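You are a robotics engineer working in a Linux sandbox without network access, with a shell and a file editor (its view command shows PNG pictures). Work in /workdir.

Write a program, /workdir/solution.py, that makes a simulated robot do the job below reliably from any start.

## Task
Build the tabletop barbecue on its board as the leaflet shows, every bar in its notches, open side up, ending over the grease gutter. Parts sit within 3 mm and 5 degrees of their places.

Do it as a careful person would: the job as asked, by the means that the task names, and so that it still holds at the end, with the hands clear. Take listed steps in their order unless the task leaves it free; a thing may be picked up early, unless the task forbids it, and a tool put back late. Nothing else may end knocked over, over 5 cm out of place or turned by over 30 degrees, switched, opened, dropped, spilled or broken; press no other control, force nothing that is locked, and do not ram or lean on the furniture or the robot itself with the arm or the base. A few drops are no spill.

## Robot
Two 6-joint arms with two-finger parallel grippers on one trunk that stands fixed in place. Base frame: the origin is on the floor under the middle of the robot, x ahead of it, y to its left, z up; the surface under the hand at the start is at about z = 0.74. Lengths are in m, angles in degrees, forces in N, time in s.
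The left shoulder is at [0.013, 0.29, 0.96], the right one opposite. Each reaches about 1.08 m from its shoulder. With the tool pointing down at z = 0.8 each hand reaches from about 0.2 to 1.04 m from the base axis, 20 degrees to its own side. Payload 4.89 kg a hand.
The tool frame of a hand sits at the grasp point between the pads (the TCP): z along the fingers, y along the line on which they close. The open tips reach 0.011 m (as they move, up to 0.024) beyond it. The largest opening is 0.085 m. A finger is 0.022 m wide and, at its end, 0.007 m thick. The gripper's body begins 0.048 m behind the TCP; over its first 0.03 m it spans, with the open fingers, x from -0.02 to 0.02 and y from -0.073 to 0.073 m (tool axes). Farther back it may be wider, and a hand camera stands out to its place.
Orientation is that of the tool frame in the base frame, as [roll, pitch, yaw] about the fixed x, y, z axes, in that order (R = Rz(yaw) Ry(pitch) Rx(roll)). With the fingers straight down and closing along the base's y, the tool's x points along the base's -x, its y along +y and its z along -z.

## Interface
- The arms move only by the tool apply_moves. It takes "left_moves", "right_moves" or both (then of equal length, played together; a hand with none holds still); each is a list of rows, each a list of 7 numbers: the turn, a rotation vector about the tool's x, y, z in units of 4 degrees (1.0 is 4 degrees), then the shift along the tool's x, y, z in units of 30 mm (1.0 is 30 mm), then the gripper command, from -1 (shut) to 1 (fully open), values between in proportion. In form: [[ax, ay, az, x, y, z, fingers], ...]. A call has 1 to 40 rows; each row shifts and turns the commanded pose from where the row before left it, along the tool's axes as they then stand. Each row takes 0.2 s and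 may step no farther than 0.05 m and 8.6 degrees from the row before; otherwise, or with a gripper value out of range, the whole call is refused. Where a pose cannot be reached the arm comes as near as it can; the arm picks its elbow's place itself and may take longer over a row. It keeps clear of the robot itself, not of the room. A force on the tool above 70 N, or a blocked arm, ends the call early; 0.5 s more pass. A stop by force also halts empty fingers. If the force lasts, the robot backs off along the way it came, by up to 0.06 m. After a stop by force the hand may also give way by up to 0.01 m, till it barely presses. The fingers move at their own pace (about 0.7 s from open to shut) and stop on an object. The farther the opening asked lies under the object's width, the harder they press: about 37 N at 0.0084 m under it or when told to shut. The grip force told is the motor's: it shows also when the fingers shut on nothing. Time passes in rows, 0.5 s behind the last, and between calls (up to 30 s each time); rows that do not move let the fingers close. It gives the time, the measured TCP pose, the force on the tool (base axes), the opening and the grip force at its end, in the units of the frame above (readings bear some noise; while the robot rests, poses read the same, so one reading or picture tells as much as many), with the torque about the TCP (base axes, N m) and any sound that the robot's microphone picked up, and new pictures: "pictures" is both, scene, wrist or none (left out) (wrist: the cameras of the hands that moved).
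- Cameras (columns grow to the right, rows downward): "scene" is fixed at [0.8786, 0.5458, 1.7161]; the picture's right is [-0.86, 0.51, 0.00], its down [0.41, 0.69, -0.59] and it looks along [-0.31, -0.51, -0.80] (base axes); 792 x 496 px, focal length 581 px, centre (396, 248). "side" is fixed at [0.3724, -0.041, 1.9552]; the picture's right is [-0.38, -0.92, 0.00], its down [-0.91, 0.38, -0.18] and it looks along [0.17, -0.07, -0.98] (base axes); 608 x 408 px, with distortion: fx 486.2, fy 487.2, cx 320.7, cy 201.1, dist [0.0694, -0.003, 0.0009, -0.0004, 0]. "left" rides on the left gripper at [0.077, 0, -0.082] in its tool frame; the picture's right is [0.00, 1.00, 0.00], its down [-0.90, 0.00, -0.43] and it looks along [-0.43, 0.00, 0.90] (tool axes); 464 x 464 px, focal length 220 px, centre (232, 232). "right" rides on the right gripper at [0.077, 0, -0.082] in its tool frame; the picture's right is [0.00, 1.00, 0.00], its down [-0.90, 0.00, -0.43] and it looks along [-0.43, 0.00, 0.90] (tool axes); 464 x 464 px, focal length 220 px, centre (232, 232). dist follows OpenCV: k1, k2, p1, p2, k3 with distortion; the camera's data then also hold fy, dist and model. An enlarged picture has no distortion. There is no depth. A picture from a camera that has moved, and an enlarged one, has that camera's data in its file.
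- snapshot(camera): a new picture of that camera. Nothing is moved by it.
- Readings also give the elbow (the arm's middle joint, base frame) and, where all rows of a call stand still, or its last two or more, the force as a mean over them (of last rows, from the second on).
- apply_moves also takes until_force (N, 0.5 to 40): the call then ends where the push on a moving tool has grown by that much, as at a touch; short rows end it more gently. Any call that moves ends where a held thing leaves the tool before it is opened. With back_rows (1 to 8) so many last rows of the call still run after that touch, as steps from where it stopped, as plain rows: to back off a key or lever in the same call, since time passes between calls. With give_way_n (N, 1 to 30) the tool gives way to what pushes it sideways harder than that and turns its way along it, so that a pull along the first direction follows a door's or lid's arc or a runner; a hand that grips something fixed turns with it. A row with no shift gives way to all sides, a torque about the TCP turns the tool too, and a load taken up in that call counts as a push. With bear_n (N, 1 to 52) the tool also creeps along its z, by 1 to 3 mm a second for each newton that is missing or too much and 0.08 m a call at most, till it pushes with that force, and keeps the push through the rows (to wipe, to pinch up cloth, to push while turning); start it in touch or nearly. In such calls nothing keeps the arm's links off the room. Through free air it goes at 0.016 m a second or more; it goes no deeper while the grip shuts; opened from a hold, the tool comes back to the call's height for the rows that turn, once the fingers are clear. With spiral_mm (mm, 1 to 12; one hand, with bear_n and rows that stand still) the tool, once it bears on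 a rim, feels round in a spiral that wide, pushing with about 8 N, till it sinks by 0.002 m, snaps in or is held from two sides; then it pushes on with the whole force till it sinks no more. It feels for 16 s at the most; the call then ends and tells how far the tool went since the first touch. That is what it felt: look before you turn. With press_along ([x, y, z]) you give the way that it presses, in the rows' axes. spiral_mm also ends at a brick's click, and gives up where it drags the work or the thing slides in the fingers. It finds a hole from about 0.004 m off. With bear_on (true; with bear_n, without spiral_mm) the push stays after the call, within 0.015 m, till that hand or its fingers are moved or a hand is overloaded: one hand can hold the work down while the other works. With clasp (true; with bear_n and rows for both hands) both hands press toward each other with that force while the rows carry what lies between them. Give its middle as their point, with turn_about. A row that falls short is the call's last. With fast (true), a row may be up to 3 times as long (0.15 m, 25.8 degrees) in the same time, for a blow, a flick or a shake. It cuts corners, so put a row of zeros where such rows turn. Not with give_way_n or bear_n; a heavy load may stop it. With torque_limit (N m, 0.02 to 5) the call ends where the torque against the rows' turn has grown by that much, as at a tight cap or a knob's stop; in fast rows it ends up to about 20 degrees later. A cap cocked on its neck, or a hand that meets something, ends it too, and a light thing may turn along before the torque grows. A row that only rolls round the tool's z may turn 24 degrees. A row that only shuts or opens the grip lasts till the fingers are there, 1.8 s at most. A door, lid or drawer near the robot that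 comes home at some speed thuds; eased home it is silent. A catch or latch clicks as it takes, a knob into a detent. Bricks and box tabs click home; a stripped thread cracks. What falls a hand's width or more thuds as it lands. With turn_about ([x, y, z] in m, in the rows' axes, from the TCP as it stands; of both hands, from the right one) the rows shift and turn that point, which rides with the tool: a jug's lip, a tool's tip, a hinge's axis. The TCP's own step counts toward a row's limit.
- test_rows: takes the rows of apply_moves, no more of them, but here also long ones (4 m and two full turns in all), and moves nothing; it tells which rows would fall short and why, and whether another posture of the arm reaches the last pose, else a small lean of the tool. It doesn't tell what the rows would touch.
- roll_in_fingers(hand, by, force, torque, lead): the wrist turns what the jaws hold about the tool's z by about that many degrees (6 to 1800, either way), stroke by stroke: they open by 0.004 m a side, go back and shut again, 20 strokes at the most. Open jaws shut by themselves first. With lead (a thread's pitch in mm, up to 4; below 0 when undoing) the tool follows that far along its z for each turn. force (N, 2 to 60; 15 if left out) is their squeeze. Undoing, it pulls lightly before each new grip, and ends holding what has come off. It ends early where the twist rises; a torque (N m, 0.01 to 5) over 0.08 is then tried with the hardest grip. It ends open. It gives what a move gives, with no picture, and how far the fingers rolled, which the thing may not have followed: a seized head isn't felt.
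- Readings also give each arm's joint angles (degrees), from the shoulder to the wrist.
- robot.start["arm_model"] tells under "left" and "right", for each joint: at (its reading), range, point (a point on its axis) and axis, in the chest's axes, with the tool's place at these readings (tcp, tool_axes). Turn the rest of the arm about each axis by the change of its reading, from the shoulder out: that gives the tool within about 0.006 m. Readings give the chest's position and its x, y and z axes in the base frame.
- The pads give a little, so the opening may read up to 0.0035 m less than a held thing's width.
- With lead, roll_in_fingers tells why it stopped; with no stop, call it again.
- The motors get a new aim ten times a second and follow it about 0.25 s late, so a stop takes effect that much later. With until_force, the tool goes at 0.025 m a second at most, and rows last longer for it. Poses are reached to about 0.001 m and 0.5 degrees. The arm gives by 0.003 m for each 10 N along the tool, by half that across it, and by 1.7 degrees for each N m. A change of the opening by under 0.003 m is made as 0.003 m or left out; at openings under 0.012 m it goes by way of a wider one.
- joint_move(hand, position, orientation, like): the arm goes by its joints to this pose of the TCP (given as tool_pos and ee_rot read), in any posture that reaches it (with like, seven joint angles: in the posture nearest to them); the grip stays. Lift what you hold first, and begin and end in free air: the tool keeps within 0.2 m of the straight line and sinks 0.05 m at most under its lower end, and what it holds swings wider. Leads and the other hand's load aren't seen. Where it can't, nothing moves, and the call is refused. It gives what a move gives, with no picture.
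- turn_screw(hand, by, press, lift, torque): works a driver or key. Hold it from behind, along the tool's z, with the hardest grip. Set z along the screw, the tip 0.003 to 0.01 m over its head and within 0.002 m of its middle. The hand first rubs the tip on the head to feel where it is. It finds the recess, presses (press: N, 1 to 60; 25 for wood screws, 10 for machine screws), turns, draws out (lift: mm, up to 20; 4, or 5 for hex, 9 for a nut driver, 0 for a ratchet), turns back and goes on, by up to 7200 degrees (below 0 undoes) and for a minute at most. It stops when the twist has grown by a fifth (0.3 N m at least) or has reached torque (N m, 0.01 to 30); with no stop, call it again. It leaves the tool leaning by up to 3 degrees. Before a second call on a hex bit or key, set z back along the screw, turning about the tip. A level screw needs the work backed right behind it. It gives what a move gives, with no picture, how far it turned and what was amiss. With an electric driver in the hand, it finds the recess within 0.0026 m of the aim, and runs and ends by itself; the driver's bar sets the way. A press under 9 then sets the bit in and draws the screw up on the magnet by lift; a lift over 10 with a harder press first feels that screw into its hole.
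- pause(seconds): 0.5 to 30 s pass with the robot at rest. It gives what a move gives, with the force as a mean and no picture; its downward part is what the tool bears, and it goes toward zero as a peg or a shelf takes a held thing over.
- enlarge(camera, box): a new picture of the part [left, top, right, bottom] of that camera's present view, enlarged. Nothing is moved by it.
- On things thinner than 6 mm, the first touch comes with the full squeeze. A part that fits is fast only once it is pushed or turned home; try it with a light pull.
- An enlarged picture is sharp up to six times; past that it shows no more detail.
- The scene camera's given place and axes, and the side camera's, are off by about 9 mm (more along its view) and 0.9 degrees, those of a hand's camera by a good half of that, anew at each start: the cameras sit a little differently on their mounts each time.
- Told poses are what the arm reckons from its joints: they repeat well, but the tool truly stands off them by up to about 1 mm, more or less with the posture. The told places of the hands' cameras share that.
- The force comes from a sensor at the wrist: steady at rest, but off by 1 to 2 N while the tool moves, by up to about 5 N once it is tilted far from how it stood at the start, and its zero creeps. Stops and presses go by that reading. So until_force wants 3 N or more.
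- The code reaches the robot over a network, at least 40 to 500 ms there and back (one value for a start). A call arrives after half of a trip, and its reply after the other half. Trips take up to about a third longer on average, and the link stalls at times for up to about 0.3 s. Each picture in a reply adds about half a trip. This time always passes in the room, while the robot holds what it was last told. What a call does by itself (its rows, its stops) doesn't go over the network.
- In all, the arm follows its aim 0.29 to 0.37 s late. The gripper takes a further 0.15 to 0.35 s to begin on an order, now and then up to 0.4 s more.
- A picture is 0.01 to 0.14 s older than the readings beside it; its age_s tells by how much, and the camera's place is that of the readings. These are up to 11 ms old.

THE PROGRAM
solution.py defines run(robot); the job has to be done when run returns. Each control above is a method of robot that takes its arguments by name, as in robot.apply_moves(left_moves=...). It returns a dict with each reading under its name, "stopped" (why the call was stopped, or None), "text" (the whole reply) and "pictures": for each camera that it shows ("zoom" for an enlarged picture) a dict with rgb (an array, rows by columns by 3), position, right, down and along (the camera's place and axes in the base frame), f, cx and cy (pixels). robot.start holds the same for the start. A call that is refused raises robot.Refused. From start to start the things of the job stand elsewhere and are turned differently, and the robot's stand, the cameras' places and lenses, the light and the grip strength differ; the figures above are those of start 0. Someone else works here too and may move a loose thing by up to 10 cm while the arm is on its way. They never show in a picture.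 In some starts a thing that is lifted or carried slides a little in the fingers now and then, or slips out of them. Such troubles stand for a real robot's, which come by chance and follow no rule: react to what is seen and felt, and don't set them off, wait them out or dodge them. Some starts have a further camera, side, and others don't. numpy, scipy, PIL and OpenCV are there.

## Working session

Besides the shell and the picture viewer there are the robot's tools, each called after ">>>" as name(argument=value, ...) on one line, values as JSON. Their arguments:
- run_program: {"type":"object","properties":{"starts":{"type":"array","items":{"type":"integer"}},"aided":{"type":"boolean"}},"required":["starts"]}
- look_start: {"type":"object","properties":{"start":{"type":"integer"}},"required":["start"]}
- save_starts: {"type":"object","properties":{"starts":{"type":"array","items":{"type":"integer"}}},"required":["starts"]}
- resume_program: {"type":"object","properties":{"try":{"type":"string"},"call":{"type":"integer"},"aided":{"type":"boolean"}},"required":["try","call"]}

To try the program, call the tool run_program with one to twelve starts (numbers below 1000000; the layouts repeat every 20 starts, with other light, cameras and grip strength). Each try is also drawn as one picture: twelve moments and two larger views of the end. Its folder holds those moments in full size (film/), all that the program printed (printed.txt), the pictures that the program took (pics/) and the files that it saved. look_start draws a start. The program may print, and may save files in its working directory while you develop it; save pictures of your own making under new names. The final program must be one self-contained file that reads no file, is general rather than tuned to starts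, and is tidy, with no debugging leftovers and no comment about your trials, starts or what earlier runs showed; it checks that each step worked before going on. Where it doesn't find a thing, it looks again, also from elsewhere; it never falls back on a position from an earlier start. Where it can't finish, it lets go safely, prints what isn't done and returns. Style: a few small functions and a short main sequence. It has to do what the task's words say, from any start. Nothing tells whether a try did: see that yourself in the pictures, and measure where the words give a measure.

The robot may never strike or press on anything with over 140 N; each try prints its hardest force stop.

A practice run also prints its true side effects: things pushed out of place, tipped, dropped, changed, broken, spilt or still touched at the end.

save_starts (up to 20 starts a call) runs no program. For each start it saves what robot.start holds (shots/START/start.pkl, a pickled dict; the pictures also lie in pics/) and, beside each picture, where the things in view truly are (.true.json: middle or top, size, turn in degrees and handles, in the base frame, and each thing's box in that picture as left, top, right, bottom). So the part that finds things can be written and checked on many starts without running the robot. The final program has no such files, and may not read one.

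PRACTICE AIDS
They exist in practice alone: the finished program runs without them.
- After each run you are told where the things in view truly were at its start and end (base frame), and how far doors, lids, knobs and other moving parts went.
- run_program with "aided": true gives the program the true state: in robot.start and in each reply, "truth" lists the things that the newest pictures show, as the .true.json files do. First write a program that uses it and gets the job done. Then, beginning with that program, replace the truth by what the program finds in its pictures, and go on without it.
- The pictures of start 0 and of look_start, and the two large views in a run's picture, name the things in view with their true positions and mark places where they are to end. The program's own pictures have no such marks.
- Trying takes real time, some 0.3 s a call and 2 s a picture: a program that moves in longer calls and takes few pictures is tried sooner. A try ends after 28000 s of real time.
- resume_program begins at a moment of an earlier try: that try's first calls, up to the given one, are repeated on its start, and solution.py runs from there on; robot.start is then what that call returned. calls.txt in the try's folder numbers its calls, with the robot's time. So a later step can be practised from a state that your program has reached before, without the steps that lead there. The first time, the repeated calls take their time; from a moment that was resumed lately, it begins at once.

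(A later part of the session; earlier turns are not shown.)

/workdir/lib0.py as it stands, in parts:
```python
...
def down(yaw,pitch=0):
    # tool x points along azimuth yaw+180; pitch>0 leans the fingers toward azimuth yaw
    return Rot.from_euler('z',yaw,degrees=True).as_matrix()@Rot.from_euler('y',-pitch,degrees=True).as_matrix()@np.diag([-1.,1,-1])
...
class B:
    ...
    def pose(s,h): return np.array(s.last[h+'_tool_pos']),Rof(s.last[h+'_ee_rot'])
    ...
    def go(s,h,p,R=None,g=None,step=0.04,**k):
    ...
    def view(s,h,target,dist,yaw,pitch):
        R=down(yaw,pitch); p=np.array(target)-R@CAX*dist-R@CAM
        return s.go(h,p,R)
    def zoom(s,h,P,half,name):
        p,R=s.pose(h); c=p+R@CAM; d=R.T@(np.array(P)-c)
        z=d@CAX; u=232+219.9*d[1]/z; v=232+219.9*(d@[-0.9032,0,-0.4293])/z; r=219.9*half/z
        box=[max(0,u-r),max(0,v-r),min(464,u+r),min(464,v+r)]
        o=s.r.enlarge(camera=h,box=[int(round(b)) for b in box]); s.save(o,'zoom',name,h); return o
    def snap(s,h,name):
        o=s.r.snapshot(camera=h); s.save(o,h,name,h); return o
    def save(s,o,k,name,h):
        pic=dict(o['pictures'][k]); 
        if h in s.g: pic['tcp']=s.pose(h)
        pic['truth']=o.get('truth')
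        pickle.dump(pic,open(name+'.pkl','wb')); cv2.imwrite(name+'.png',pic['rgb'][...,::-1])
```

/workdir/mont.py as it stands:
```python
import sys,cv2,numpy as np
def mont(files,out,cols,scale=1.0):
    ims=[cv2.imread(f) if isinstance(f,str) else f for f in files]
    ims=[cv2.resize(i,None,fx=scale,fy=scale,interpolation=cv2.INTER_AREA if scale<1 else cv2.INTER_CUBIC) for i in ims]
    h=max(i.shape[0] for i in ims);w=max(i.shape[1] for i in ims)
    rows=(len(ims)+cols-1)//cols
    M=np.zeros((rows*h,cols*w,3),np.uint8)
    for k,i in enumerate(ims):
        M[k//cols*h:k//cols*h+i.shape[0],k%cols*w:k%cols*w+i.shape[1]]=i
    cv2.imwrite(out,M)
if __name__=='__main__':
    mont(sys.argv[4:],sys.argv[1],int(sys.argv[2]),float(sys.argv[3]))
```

View /workdir/v/a.png

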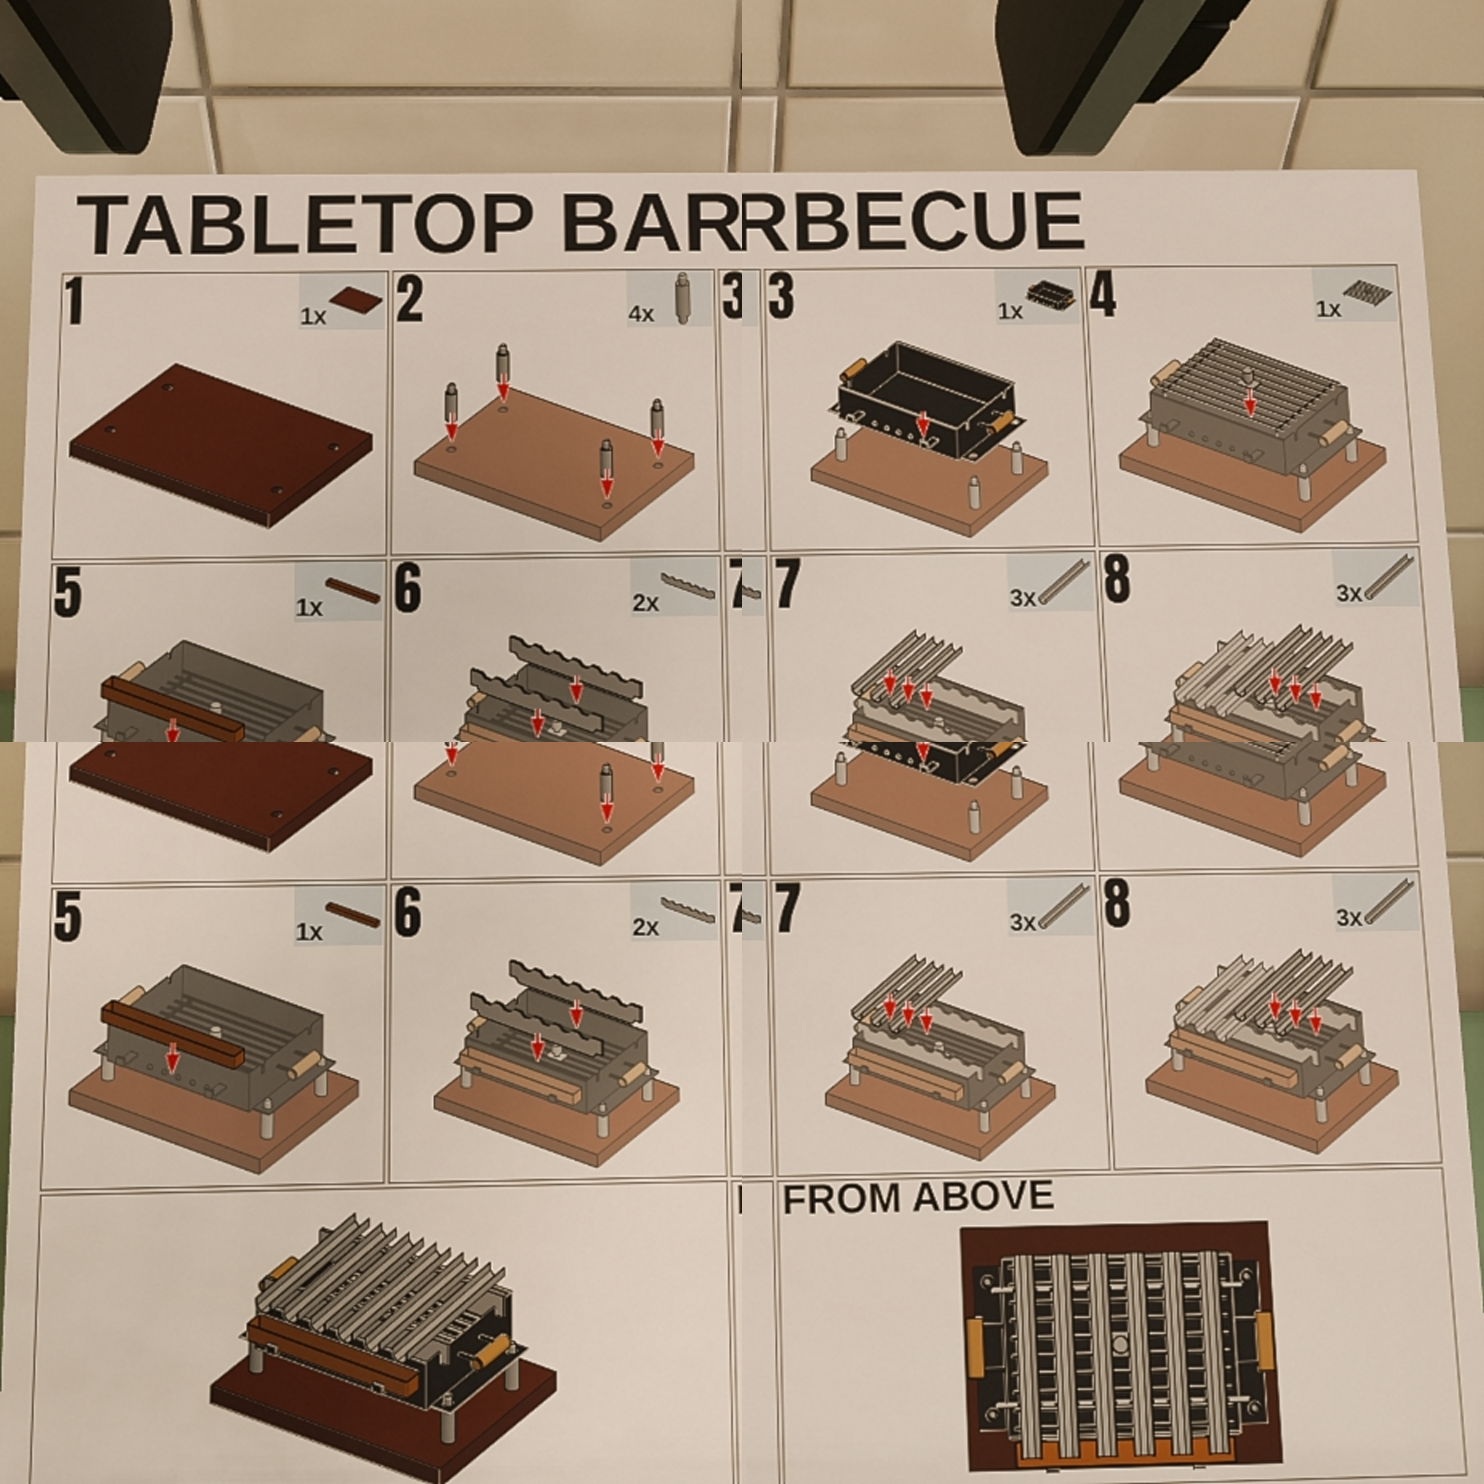

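View /workdir/v/b.png

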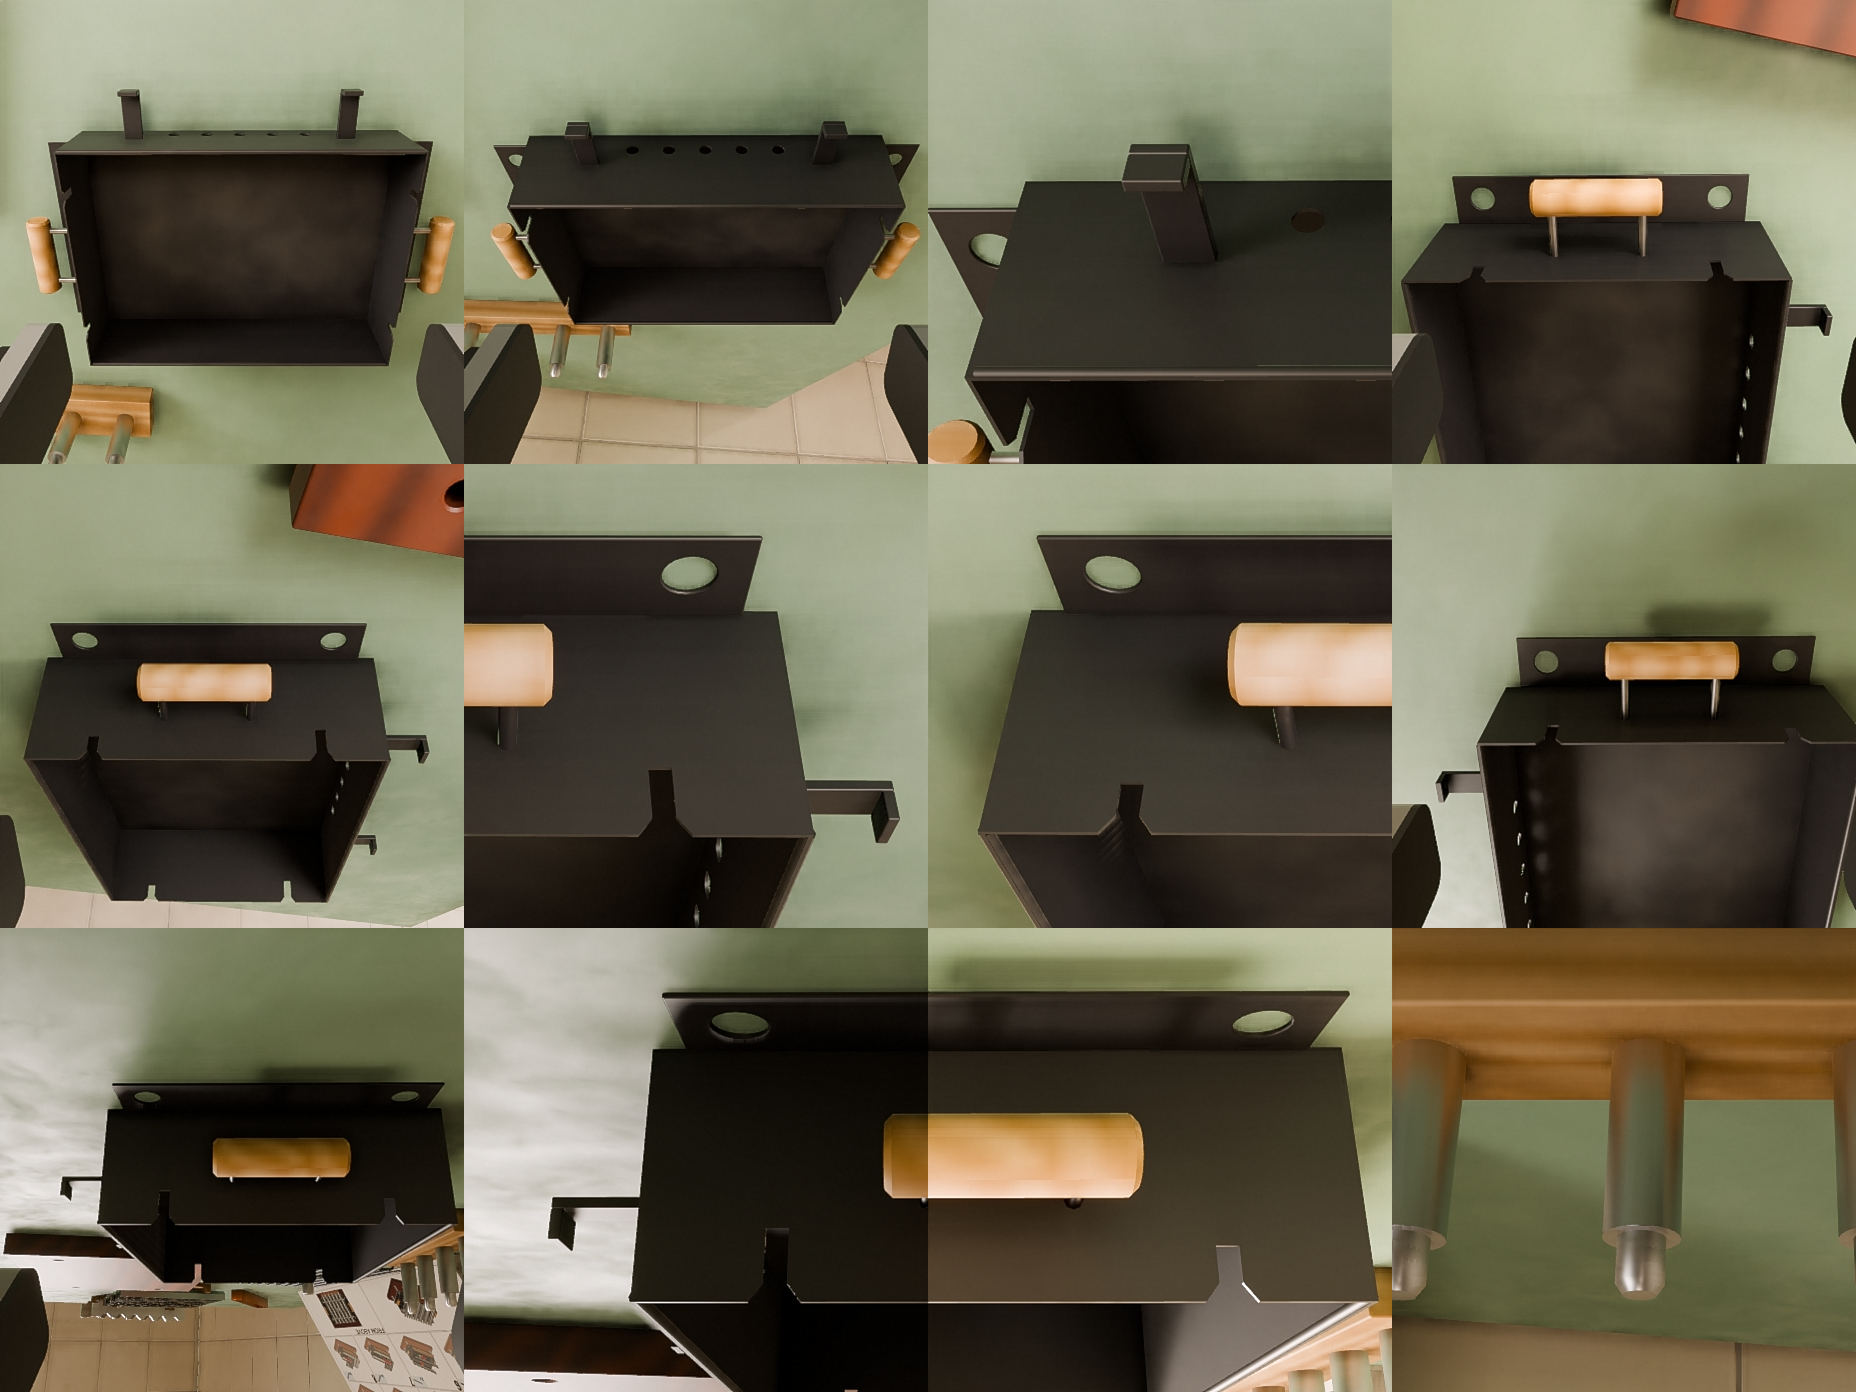

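View /workdir/v/c.png

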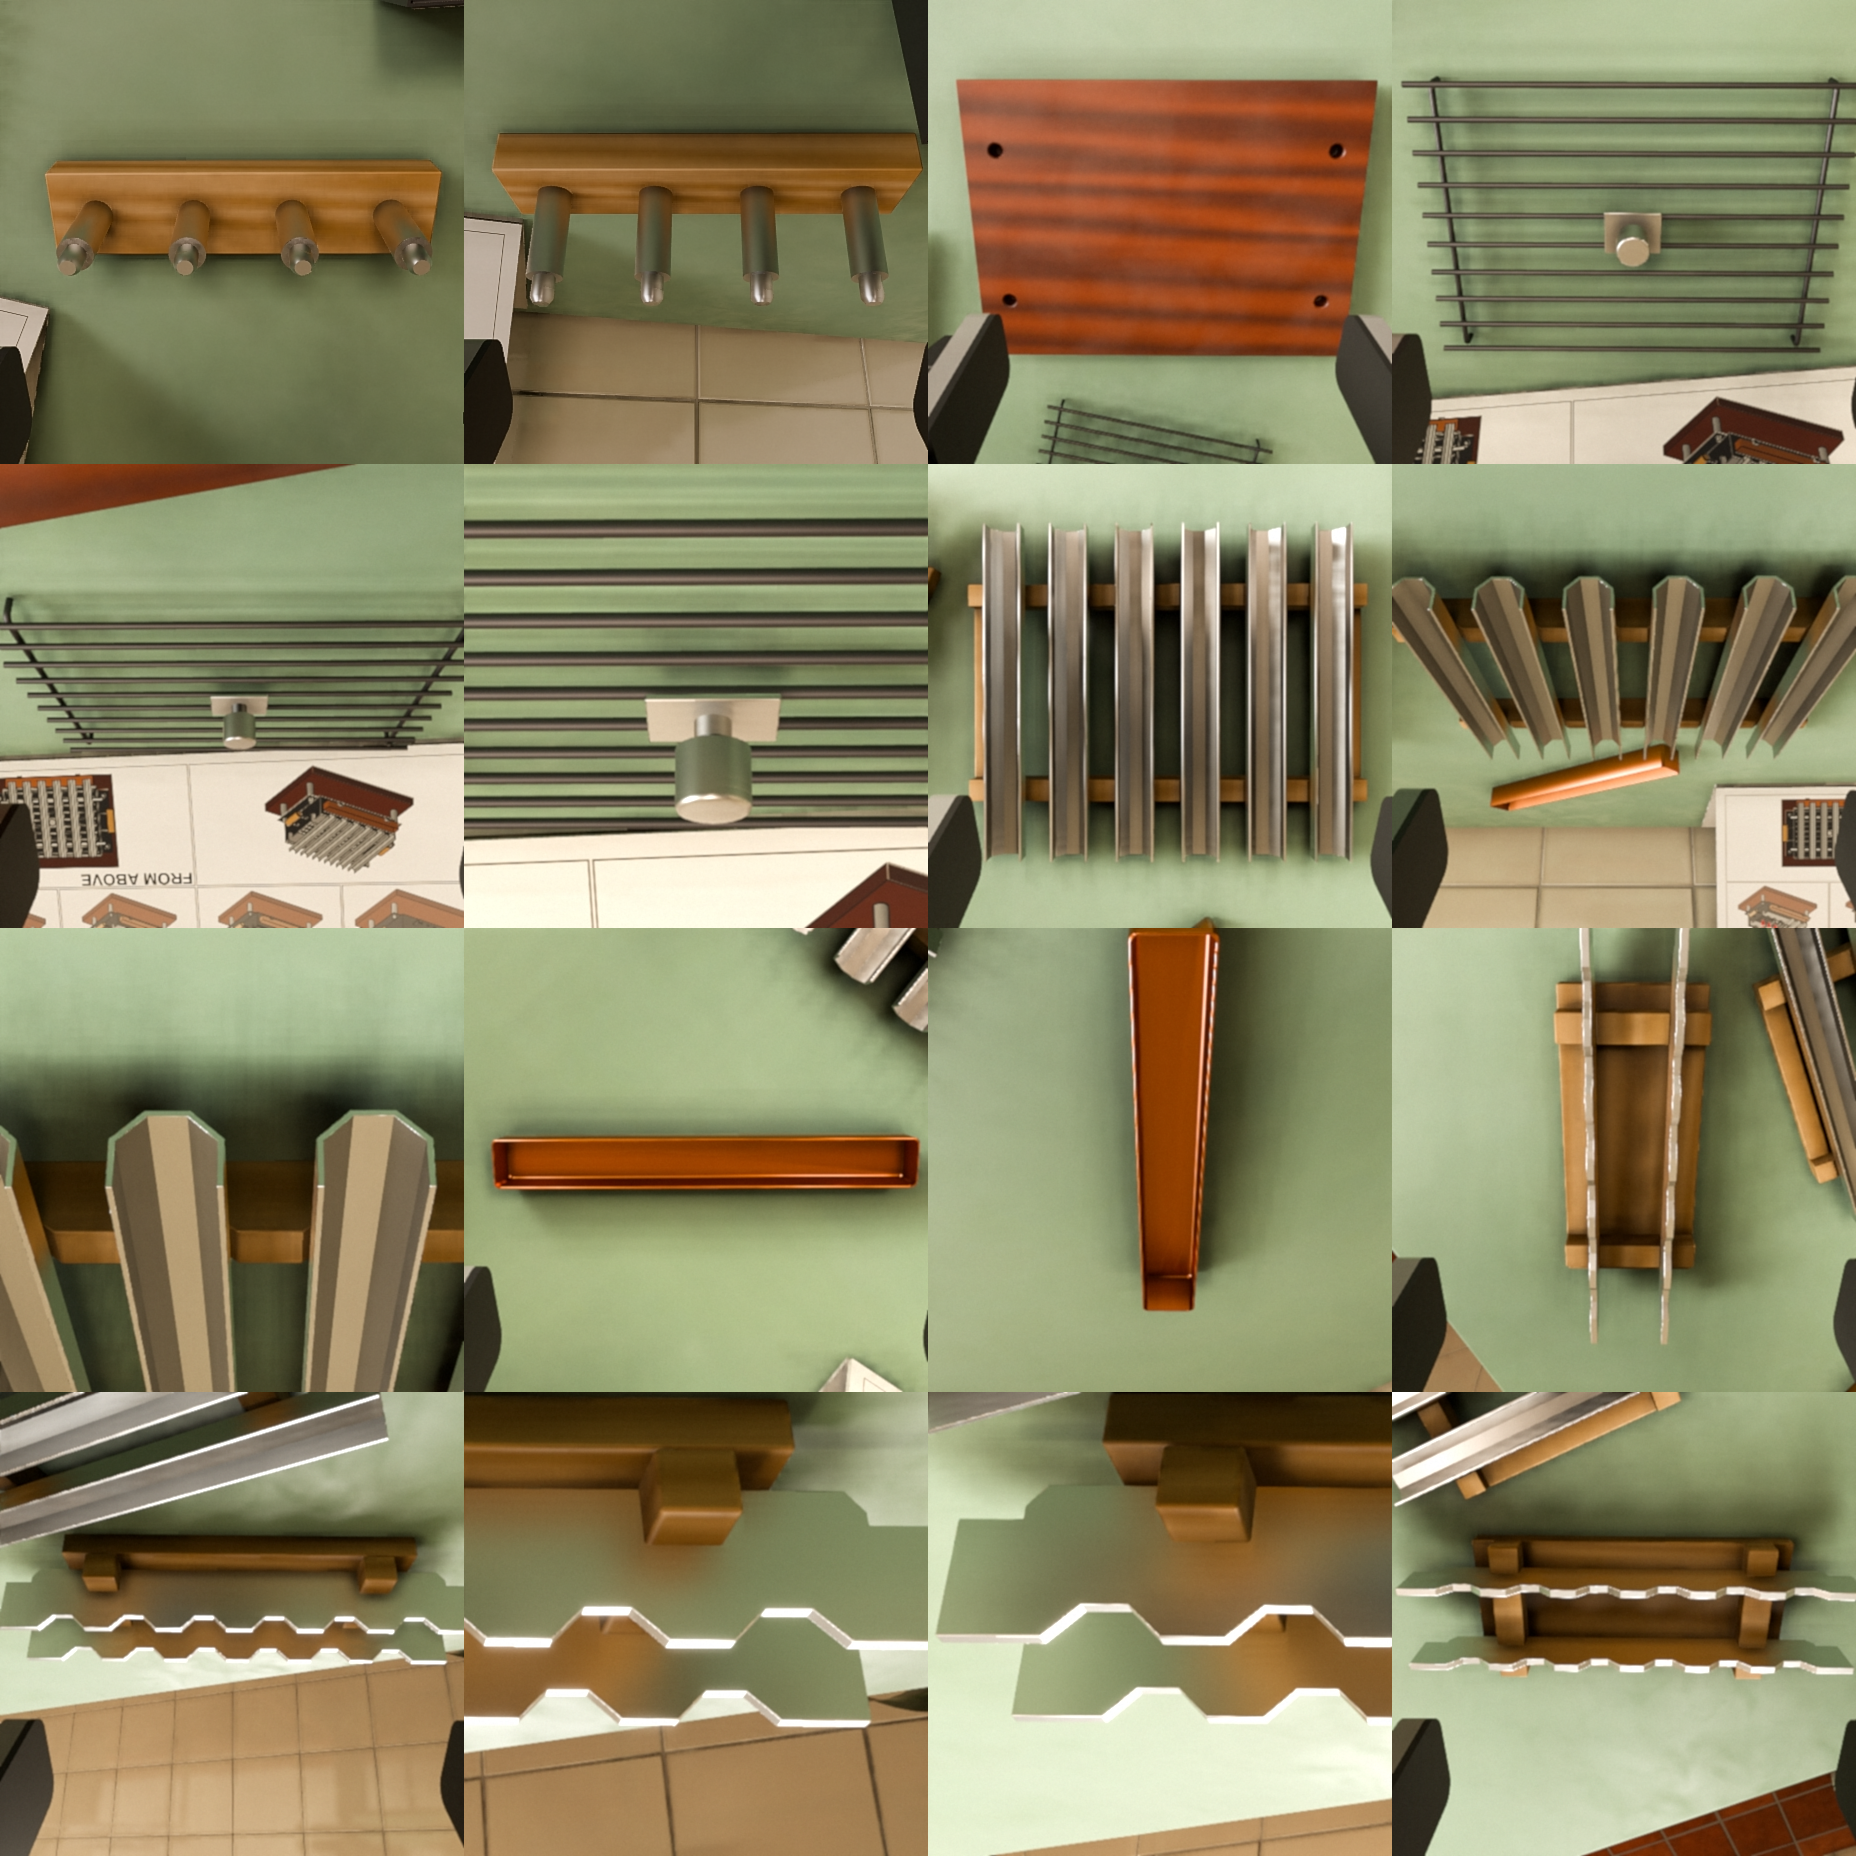

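```bash
cd /workdir; cat lib0.py > solution.py; cat >> solution.py <<'E'
def grip(b,h,g,n=1):
    b.g[h]=g; b.last=b.r.apply_moves(**{h+'_moves':[[0,0,0,0,0,0,g]]*n}); L=b.last
    print('grip',g,L[h+'_grip_width'],L[h+'_finger_force'],L[h+'_contact_force'],L[h+'_wrist_torque'],L[h+'_tool_pos'],L[h+'_ee_rot'],L['time'],L['stopped'])
def rest(b,h):
    b.last=L=b.r.pause(seconds=0.5); print('rest',L[h+'_tool_pos'],L[h+'_ee_rot'],L[h+'_contact_force'],L[h+'_wrist_torque'],L[h+'_grip_width'],L['time'])
def run(robot):
    b=B(robot)
    b.view('left',[0.97,-0.03,0.88],0.33,0,30)
    b.go('left',b.pose('left')[0]+[0.0,0,0.04],down(0,40))
    o=robot.enlarge(camera='left',box=[86,50,166,130]); b.save(o,'zoom','plan0','left')
    b.view('left',[0.905,-0.125,0.785],0.17,0,25); rest(b,'left'); b.snap('left','plan1'); b.zoom('left',[0.905,-0.125,0.785],0.055,'plan2')
    b.view('left',[0.905,0.06,0.785],0.17,0,25); rest(b,'left'); b.zoom('left',[0.905,0.06,0.785],0.06,'plan3')
    b.go('left',[0.7,0.1,1.0],down(0))
    C=np.array([0.499,-0.048,0.764])
    for h in ('left','right'):
        for i,(dx,dy,z,yaw,pit) in enumerate([(0,0,.96,-90,0),(0,0,.96,0,0),(0,0,.96,90,0),(0.03,0.1,.96,0,0),(0.03,-0.1,.96,0,0),(0.08,0,.93,0,-25),(0,0.08,.93,90,-25),(0,-0.08,.93,-90,-25)]):
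            b.go(h,[C[0]+dx,C[1]+dy,z],down(yaw,pit)); rest(b,h); b.snap(h,f'cal_{h}{i}')
            o=robot.enlarge(camera=h,box=[82,10,382,310]); b.save(o,'zoom',f'calz_{h}{i}',h)
        b.go(h,[0.5,0.4 if h=='left' else -0.4,1.0],down(0))
    # fingers seen from the other hand
    b.go('left',[0.5,0.1,0.9],down(90))
    b.view('right',[0.5,0.1,0.92],0.25,90,55); rest(b,'right')
    for g in (1,0.5,0,-0.25,-0.5,-0.75,-1):
        grip(b,'left',g); rest(b,'left'); b.zoom('right',[0.5,0.1,0.93],0.085,f'fing{g}'); b.snap('left',f'own{g}')
    b.snap('right','hand0')
    b.go('left',[0.5,0.1,0.9],down(0),0); rest(b,'left'); b.snap('right','hand1'); b.zoom('right',[0.5,0.1,0.93],0.085,'hand2')
    b.go('left',[0.776,0.198,0.9],down(-73),0)
    b.go('left',[0.776,0.198,0.80]); rest(b,'left'); b.snap('left','leg0')
    grip(b,'left',-1); rest(b,'left')
    b.go('left',[0.776,0.198,0.9],step=0.01); rest(b,'left'); b.zoom('left',b.pose('left')[0],0.04,'leg1')
    b.go('left',[0.5,0.1,0.93],down(0)); rest(b,'left'); b.zoom('right',[0.5,0.1,0.91],0.05,'leg2')
    b.go('left',[0.5,0.1,0.93],down(90)); rest(b,'left'); b.zoom('right',[0.5,0.1,0.91],0.05,'leg3')
    b.go('left',[0.776,0.198,0.9],down(-73)); b.go('left',[0.776,0.198,0.82],down(-73)); rest(b,'left')
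    b.go('left',[0.776,0.198,0.79],until_force=6); print(b.last['text']); rest(b,'left'); grip(b,'left',0)
    b.go('left',[0.776,0.198,0.9])
    F=np.array([0.529,0.32,0.77]); ax=np.array([np.cos(np.radians(-70)),np.sin(np.radians(-70)),0]); ay=np.array([-ax[1],ax[0],0])
    W=F+ay*0.097
    b.go('left',[W[0],W[1],0.9],down(20)); b.go('left',[W[0],W[1],0.785]); rest(b,'left'); b.snap('left','fb0'); grip(b,'left',-1); rest(b,'left')
    b.go('left',[W[0],W[1],0.86],step=0.01); rest(b,'left'); o=b.snap('left','fb1'); print([t for t in o['truth'] if 'fire' in t['name']])
    b.snap('right','fb2')
    for i in range(3): rest(b,'left')
    o=b.snap('left','fb3'); print([t for t in o['truth'] if 'fire' in t['name']])
    b.go('left',[W[0],W[1],0.785],step=0.01); grip(b,'left',0); b.go('left',[W[0],W[1],0.9])
E
```

```text
(no output)
```

>>> run_program(starts=[0], aided=true)

```text
start 0: the program ran to its end; ended at 220 s after 152 calls; force stops 2, the hardest at 120 N; side effects: none; picture: runs/004_start0/film.png
truly, at the start (base frame, m): grill board middle [0.499, -0.048, 0.752], turned -82.0 degrees; grill leg middle [0.748, 0.29, 0.781], turned -73.0 degrees; grill leg middle [0.762, 0.244, 0.781], turned -73.0 degrees; grill leg middle [0.776, 0.198, 0.781], turned -73.0 degrees; grill leg middle [0.79, 0.152, 0.781], turned -73.0 degrees; black firebox middle [0.529, 0.32, 0.769], turned -70.0 degrees; coal grate middle [0.761, -0.03, 0.759], turned -95.0 degrees; notched rail middle [0.621, -0.547, 0.769], turned -25.0 degrees; notched rail middle [0.602, -0.587, 0.769], turned -25.0 degrees; grill bar middle [0.625, -0.271, 0.76], turned -92.0 degrees; grill bar middle [0.624, -0.307, 0.76], turned -92.0 degrees; grill bar middle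 [0.623, -0.343, 0.76], turned -92.0 degrees; grill bar middle [0.622, -0.379, 0.76], turned -92.0 degrees; grill bar middle [0.621, -0.415, 0.76], turned -92.0 degrees; grill bar middle [0.62, -0.451, 0.76], turned -92.0 degrees; copper grease gutter middle [0.827, -0.418, 0.75], turned 126.0 degrees
truly, at the end (base frame, m): grill board middle [0.499, -0.048, 0.752], turned -82.0 degrees; grill leg middle [0.748, 0.29, 0.781], turned -73.0 degrees; grill leg middle [0.762, 0.244, 0.781], turned -73.0 degrees; grill leg middle [0.776, 0.197, 0.781], turned -73.0 degrees; grill leg middle [0.79, 0.152, 0.781], turned -73.0 degrees; black firebox middle [0.531, 0.321, 0.769], turned -70.0 degrees; coal grate middle [0.761, -0.03, 0.759], turned -95.0 degrees; notched rail middle [0.621, -0.547, 0.769], turned -25.0 degrees; notched rail middle [0.602, -0.587, 0.769], turned -25.0 degrees; grill bar middle [0.625, -0.271, 0.76], turned -92.0 degrees; grill bar middle [0.624, -0.307, 0.76], turned -92.0 degrees; grill bar middle [0.623, -0.343, 0.76], turned -92.0 degrees; grill bar middle [0.622, -0.379, 0.76], turned -92.0 degrees; grill bar middle [0.621, -0.415, 0.76], turned -92.0 degrees; grill bar middle [0.62, -0.451, 0.76], turned -92.0 degrees; copper grease gutter middle [0.827, -0.418, 0.75], turned 126.0 degrees
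5] [-179.9, -0.1, 106.9] [0.1, 0.1, -0.3] [-0.03, -0.02, 0.02] 0.0156 192.0
grip 0 0.0429 0.0 [-0.1, 0.4, 0.0] [-0.09, -0.03, 0.02] [0.7762, 0.1969, 0.8005] [-179.9, -0.1, 106.9] 193.5 None
go left [0.776 0.198 0.9  ] err [-0.8  0.8 -0.3] 0.0 None [0.6, 0.8, -0.8] 0.0424 [6.9, 39.9, 0.0, 71.7, 111.4, 90.0, -66.2] 195.1
go left [0.6202 0.3532 0.9   ] err [ 0.5  0.3 -0.4] 0.37 None [0.3, 0.0, -0.1] 0.0429 [-7.0, 17.2, 0.0, 107.7, 125.3, 89.9, 13.1] 198.6
go left [0.6202 0.3532 0.785 ] err [ 5.   0.1 35.7] 1.16 stopped in row 3 (left hand): the force on the tool passed its limit at 120 N (the readings are from after the stop); the commanded pose is now the measured one [2.2, -1.8, 5.0] 0.0387 [-6.7, 24.9, 0.0, 111.8, 138.1, 90.4, 13.2] 201.1
rest [0.6249, 0.353, 0.8219] [179.8, 1.4, -160.1] [0.2, 1.2, -0.9] [-0.17, 0.03, 0.01] 0.0429 202.4
grip -1 0.0 27.3 [0.4, 1.1, -1.1] [-0.16, 0.05, 0.02] [0.6249, 0.353, 0.822] [179.8, 1.4, -160.1] 205.1 None
rest [0.6249, 0.353, 0.822] [179.9, 1.4, -160.1] [0.3, 0.9, -0.8] [-0.14, 0.04, 0.01] 0.0 206.5
go left [0.6202 0.3532 0.86  ] err [  2.   -0.4 -21.3] 0.1 stopped in row 2 (left hand): the held thing left the tool; the commanded pose is now the measured one [0.1, 0.3, -0.3] 0.0 [-6.7, 22.8, 0.0, 111.6, 135.7, 90.5, 13.3] 207.6
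rest [0.6223, 0.3528, 0.8384] [179.9, 1.4, -160.1] [0.1, 0.0, -0.4] [0.0, 0.0, 0.0] 0.0 208.9
[{'name': 'black firebox', 'centre': [0.531, 0.321, 0.769], 'size': [0.296, 0.196, 0.058], 'yaw': -70.0, 'tilt': 0, 'foot_top_z': [0.74, 0.798]}]
rest [0.6223, 0.3528, 0.8384] [179.9, 1.4, -160.1] [0.3, -0.1, -0.6] [0.01, 0.02, 0.01] 0.0 211.3
rest [0.6223, 0.3528, 0.8384] [179.9, 1.4, -160.1] [0.2, 0.3, -0.5] [-0.05, 0.02, 0.0] 0.0 212.7
rest [0.6223, 0.3528, 0.8384] [179.9, 1.4, -160.1] [0.4, -0.1, -0.8] [0.02, 0.05, 0.0] 0.0 214.0
[{'name': 'black firebox', 'centre': [0.531, 0.321, 0.769], 'size': [0.296, 0.196, 0.058], 'yaw': -70.0, 'tilt': 0, 'foot_top_z': [0.74, 0.798]}]
go left [0.6202 0.3532 0.785 ] err [ 4.9  1.  36.8] 1.1 stopped in row 6 (left hand): the force on the tool passed its limit at 82 N (the readings are from after the stop); the commanded pose is now the measured one [-0.7, -0.5, 4.7] 0.0 [-6.7, 24.6, 0.0, 112.5, 139.5, 90.7, 13.2] 217.0
grip 0 0.0429 0.0 [1.1, 0.5, 0.4] [-0.09, 0.15, 0.03] [0.6238, 0.3549, 0.8227] [179.9, 2.6, -160.1] 218.8 None
go left [0.6202 0.3532 0.9   ] err [ 0.6 -0.6  0.1] 0.1 None [-0.2, 0.4, -1.1] 0.0429 [-6.6, 16.6, 0.0, 109.3, 128.4, 90.7, 13.4] 220.1
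```

```bash
cd /workdir/runs/004*; grep -n "" printed.txt | sed -n '7,14p;42,80p' | cut -c1-210; python3 -c "
import sys;sys.path.insert(0,'/workdir')
from mont import *
mont([cv2.imread(f'plan{i}.png')[::-1,::-1] for i in (0,2,3)]+['hand0.png','fing1.png','fing0.png','fing-0.5.png','hand2.png','own0.png','own-1.png','leg0.png','leg1.png','leg2.png','leg3.png','cal_left0.png','cal_right5.png'],'../../v/a.png',4,1)"
```

```text
7:go left [0.7 0.1 1. ] err [-0.1  0.2 -1.6] 0.61 None [0.2, 0.5, -0.1] 0.0853 [15.8, 30.8, 0.0, 71.8, 103.2, 90.1, 15.8] 14.5
8:go left [ 0.499 -0.048  0.96 ] err [-0.5 -1.4  1.6] 0.25 None [1.0, 0.9, -0.2] 0.0853 [34.9, 22.9, 0.0, 89.2, 112.0, 90.0, -54.9] 17.8
9:rest [0.4987, -0.0493, 0.9617] [-179.8, 0.0, 90.3] [0.9, 0.9, -0.2] [-0.12, 0.13, 0.03] 0.0853 19.2
10:go left [ 0.499 -0.048  0.96 ] err [0.1 0.4 0.8] 0.3 None [0.1, 0.9, 0.3] 0.0853 [34.7, 22.8, 0.0, 89.4, 112.2, 89.8, 34.5] 23.6
11:rest [0.499, -0.0478, 0.9608] [-179.9, -0.2, 179.6] [0.0, 0.7, 0.1] [-0.1, 0.01, 0.02] 0.0853 25.0
12:go left [ 0.499 -0.048  0.96 ] err [ 0.2 -0.2 -0.6] 0.45 None [0.4, 0.3, 0.2] 0.0853 [34.7, 22.8, 0.0, 89.7, 112.7, 89.9, 125.1] 29.3
13:rest [0.4992, -0.0482, 0.9594] [-180.0, -0.2, -89.7] [0.5, 0.0, 0.1] [-0.01, 0.07, 0.02] 0.0853 30.6
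14:go left [0.529 0.052 0.96 ] err [0.6 0.3 1. ] 0.41 None [0.5, 0.3, 0.1] 0.0853 [25.2, 17.2, 0.0, 97.3, 114.2, 90.2, 25.0] 35.1
42:go left [0.5 0.1 0.9] err [ 1.2  0.6 -0.1] 0.37 None [0.3, 0.5, 0.6] 0.0853 [21.5, 14.9, 0.0, 110.8, 125.7, 89.7, 111.7] 116.3
43:go right [ 0.5    -0.0352  0.9776] err [ 0.7 -0.1  0.1] 0.34 None [-2.9, -0.7, 0.0] 0.0853 [6.7, 11.3, 0.0, 123.9, 145.1, 35.6, -78.1] 119.9
44:rest [0.5007, -0.0353, 0.9777] [-179.6, 55.0, -89.9] [-2.8, -0.7, -0.2] [0.06, -0.21, -0.32] 0.0853 121.3
45:grip 1 0.0853 0.1 [0.2, 1.1, 0.4] [-0.17, 0.02, 0.02] [0.5012, 0.1005, 0.8999] [179.9, -0.3, -89.8] 122.5 None
46:rest [0.5013, 0.1005, 0.8999] [179.9, -0.3, -89.8] [0.4, 1.1, 0.6] [-0.15, 0.06, 0.02] 0.0853 123.8
47:grip 0.5 0.0645 0.1 [0.5, 1.0, 0.5] [-0.14, 0.07, 0.02] [0.5012, 0.1005, 0.8999] [179.9, -0.3, -89.8] 126.4 None
48:rest [0.5012, 0.1005, 0.8999] [179.9, -0.3, -89.8] [0.2, 0.9, 0.6] [-0.14, 0.02, 0.01] 0.0645 127.7
49:grip 0 0.0424 0.0 [0.5, 1.2, 0.2] [-0.17, 0.07, 0.02] [0.5012, 0.1005, 0.8999] [179.9, -0.3, -89.8] 130.6 None
50:rest [0.5012, 0.1005, 0.8999] [179.9, -0.3, -89.8] [0.2, 1.1, 0.3] [-0.16, 0.02, 0.02] 0.0424 131.9
51:grip -0.25 0.0325 0.1 [0.3, 1.2, 0.4] [-0.17, 0.04, 0.01] [0.5012, 0.1005, 0.8999] [179.9, -0.3, -89.8] 134.6 None
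52:rest [0.5012, 0.1005, 0.8999] [179.9, -0.3, -89.8] [-0.1, 1.1, 0.3] [-0.16, -0.01, 0.02] 0.0325 136.0
53:grip -0.5 0.0213 0.0 [0.4, 1.2, 0.2] [-0.17, 0.05, 0.02] [0.5013, 0.1005, 0.8999] [179.9, -0.3, -89.8] 138.5 None
54:rest [0.5012, 0.1005, 0.8999] [179.9, -0.3, -89.8] [0.1, 1.1, 0.4] [-0.15, 0.02, 0.02] 0.0213 139.8
55:grip -0.75 0.0104 0.1 [0.3, 1.0, 0.3] [-0.14, 0.03, 0.02] [0.5012, 0.1005, 0.8999] [179.9, -0.3, -89.8] 142.2 None
56:rest [0.5012, 0.1005, 0.8999] [179.9, -0.3, -89.8] [0.2, 1.2, 0.3] [-0.16, 0.03, 0.02] 0.0104 143.5
57:grip -1 0.0 27.5 [0.2, 1.2, 0.1] [-0.16, 0.02, 0.02] [0.5013, 0.1005, 0.8999] [179.9, -0.3, -89.8] 146.1 None
58:rest [0.5013, 0.1005, 0.8999] [179.9, -0.3, -89.8] [0.3, 1.1, 0.4] [-0.16, 0.05, 0.03] 0.0 147.5
59:go left [0.5 0.1 0.9] err [0.2 0.1 0.3] 0.1 None [0.7, 0.3, -0.2] 0.0429 [21.7, 14.8, 0.0, 110.9, 125.7, 90.0, 21.7] 152.3
60:rest [0.5002, 0.1001, 0.9003] [180.0, 0.1, -179.9] [0.6, 0.2, -0.1] [-0.04, 0.1, 0.02] 0.0429 153.6
61:go left [0.776 0.198 0.9  ] err [-0.9 -1.4  0. ] 0.41 None [0.0, 0.3, -0.3] 0.0424 [7.2, 39.9, 0.0, 71.7, 111.7, 90.3, -66.1] 158.3
62:go left [0.776 0.198 0.8  ] err [-0.3 -0.4  0.8] 0.22 None [0.1, 0.1, -0.1] 0.0424 [7.1, 46.3, 0.0, 76.3, 122.6, 90.3, -66.1] 159.9
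63:rest [0.7757, 0.1976, 0.8008] [-180.0, -0.3, 106.8] [0.4, 0.3, -0.1] [-0.06, 0.05, 0.02] 0.0424 161.3
64:grip -1 0.0156 36.0 [-0.1, 0.7, 0.3] [-0.12, 0.02, 0.01] [0.7757, 0.1975, 0.8008] [-180.0, -0.3, 106.8] 164.2 None
65:rest [0.7757, 0.1975, 0.8008] [-180.0, -0.3, 106.8] [0.1, 0.4, -0.1] [-0.08, 0.02, 0.02] 0.0156 165.5
66:go left [0.776 0.198 0.9  ] err [-0.5  0.2 -0.4] 0.0 None [0.9, 0.6, -0.8] 0.0156 [7.0, 39.9, 0.0, 71.6, 111.4, 90.3, -66.2] 168.5
67:rest [0.7756, 0.1981, 0.8997] [-180.0, -0.3, 106.8] [0.7, 0.6, -1.3] [-0.08, 0.08, 0.01] 0.0156 169.8
68:go left [0.5  0.1  0.93] err [ 0.4 -0.3 -0.1] 0.1 None [0.4, 0.4, -0.9] 0.0156 [21.8, 12.6, 0.0, 108.6, 121.2, 90.0, 21.7] 173.3
69:rest [0.5004, 0.0998, 0.9296] [-179.8, 0.0, 179.9] [0.3, 0.4, -0.8] [-0.06, 0.03, 0.0] 0.0156 174.6
70:go left [0.5  0.1  0.93] err [ 0.6 -0.4 -0.5] 0.2 None [0.5, 1.2, -1.0] 0.0156 [21.8, 12.6, 0.0, 108.8, 121.5, 90.0, 111.8] 178.6
71:rest [0.5006, 0.0996, 0.9295] [-179.8, 0.0, -90.1] [0.6, 1.1, -1.0] [-0.15, 0.07, 0.01] 0.0156 179.9
72:go left [0.776 0.198 0.9  ] err [-1.   1.8  0.1] 0.42 None [0.6, 0.5, -1.2] 0.0156 [6.8, 39.8, 0.0, 71.7, 111.4, 90.0, -65.8] 185.6
73:go left [0.776 0.198 0.82 ] err [ 0.4  0.  -0.2] 0.17 None [1.0, 0.2, -0.8] 0.0156 [6.9, 45.0, 0.0, 75.4, 120.3, 90.0, -66.2] 187.2
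74:rest [0.7765, 0.1981, 0.8198] [-179.9, -0.1, 106.9] [1.1, 0.5, -1.1] [-0.07, 0.14, 0.03] 0.0156 188.5
75:go left [0.776 0.198 0.79 ] err [ 0.2 -1.1 10.5] 0.0 stopped in row 1 (left hand): the force on the tool changed by as much as was asked; the commanded pose now lies on the row's line, as far along as the to
76:time: 190.6
77:left_tool_pos: [0.7762, 0.1969, 0.8005]
78:left_ee_rot: [-179.9, -0.1, 106.9]
79:left_contact_force: [-0.3, -0.3, 0.6]
80:left_wrist_torque: [-0.02, -0.06, 0.03]
```

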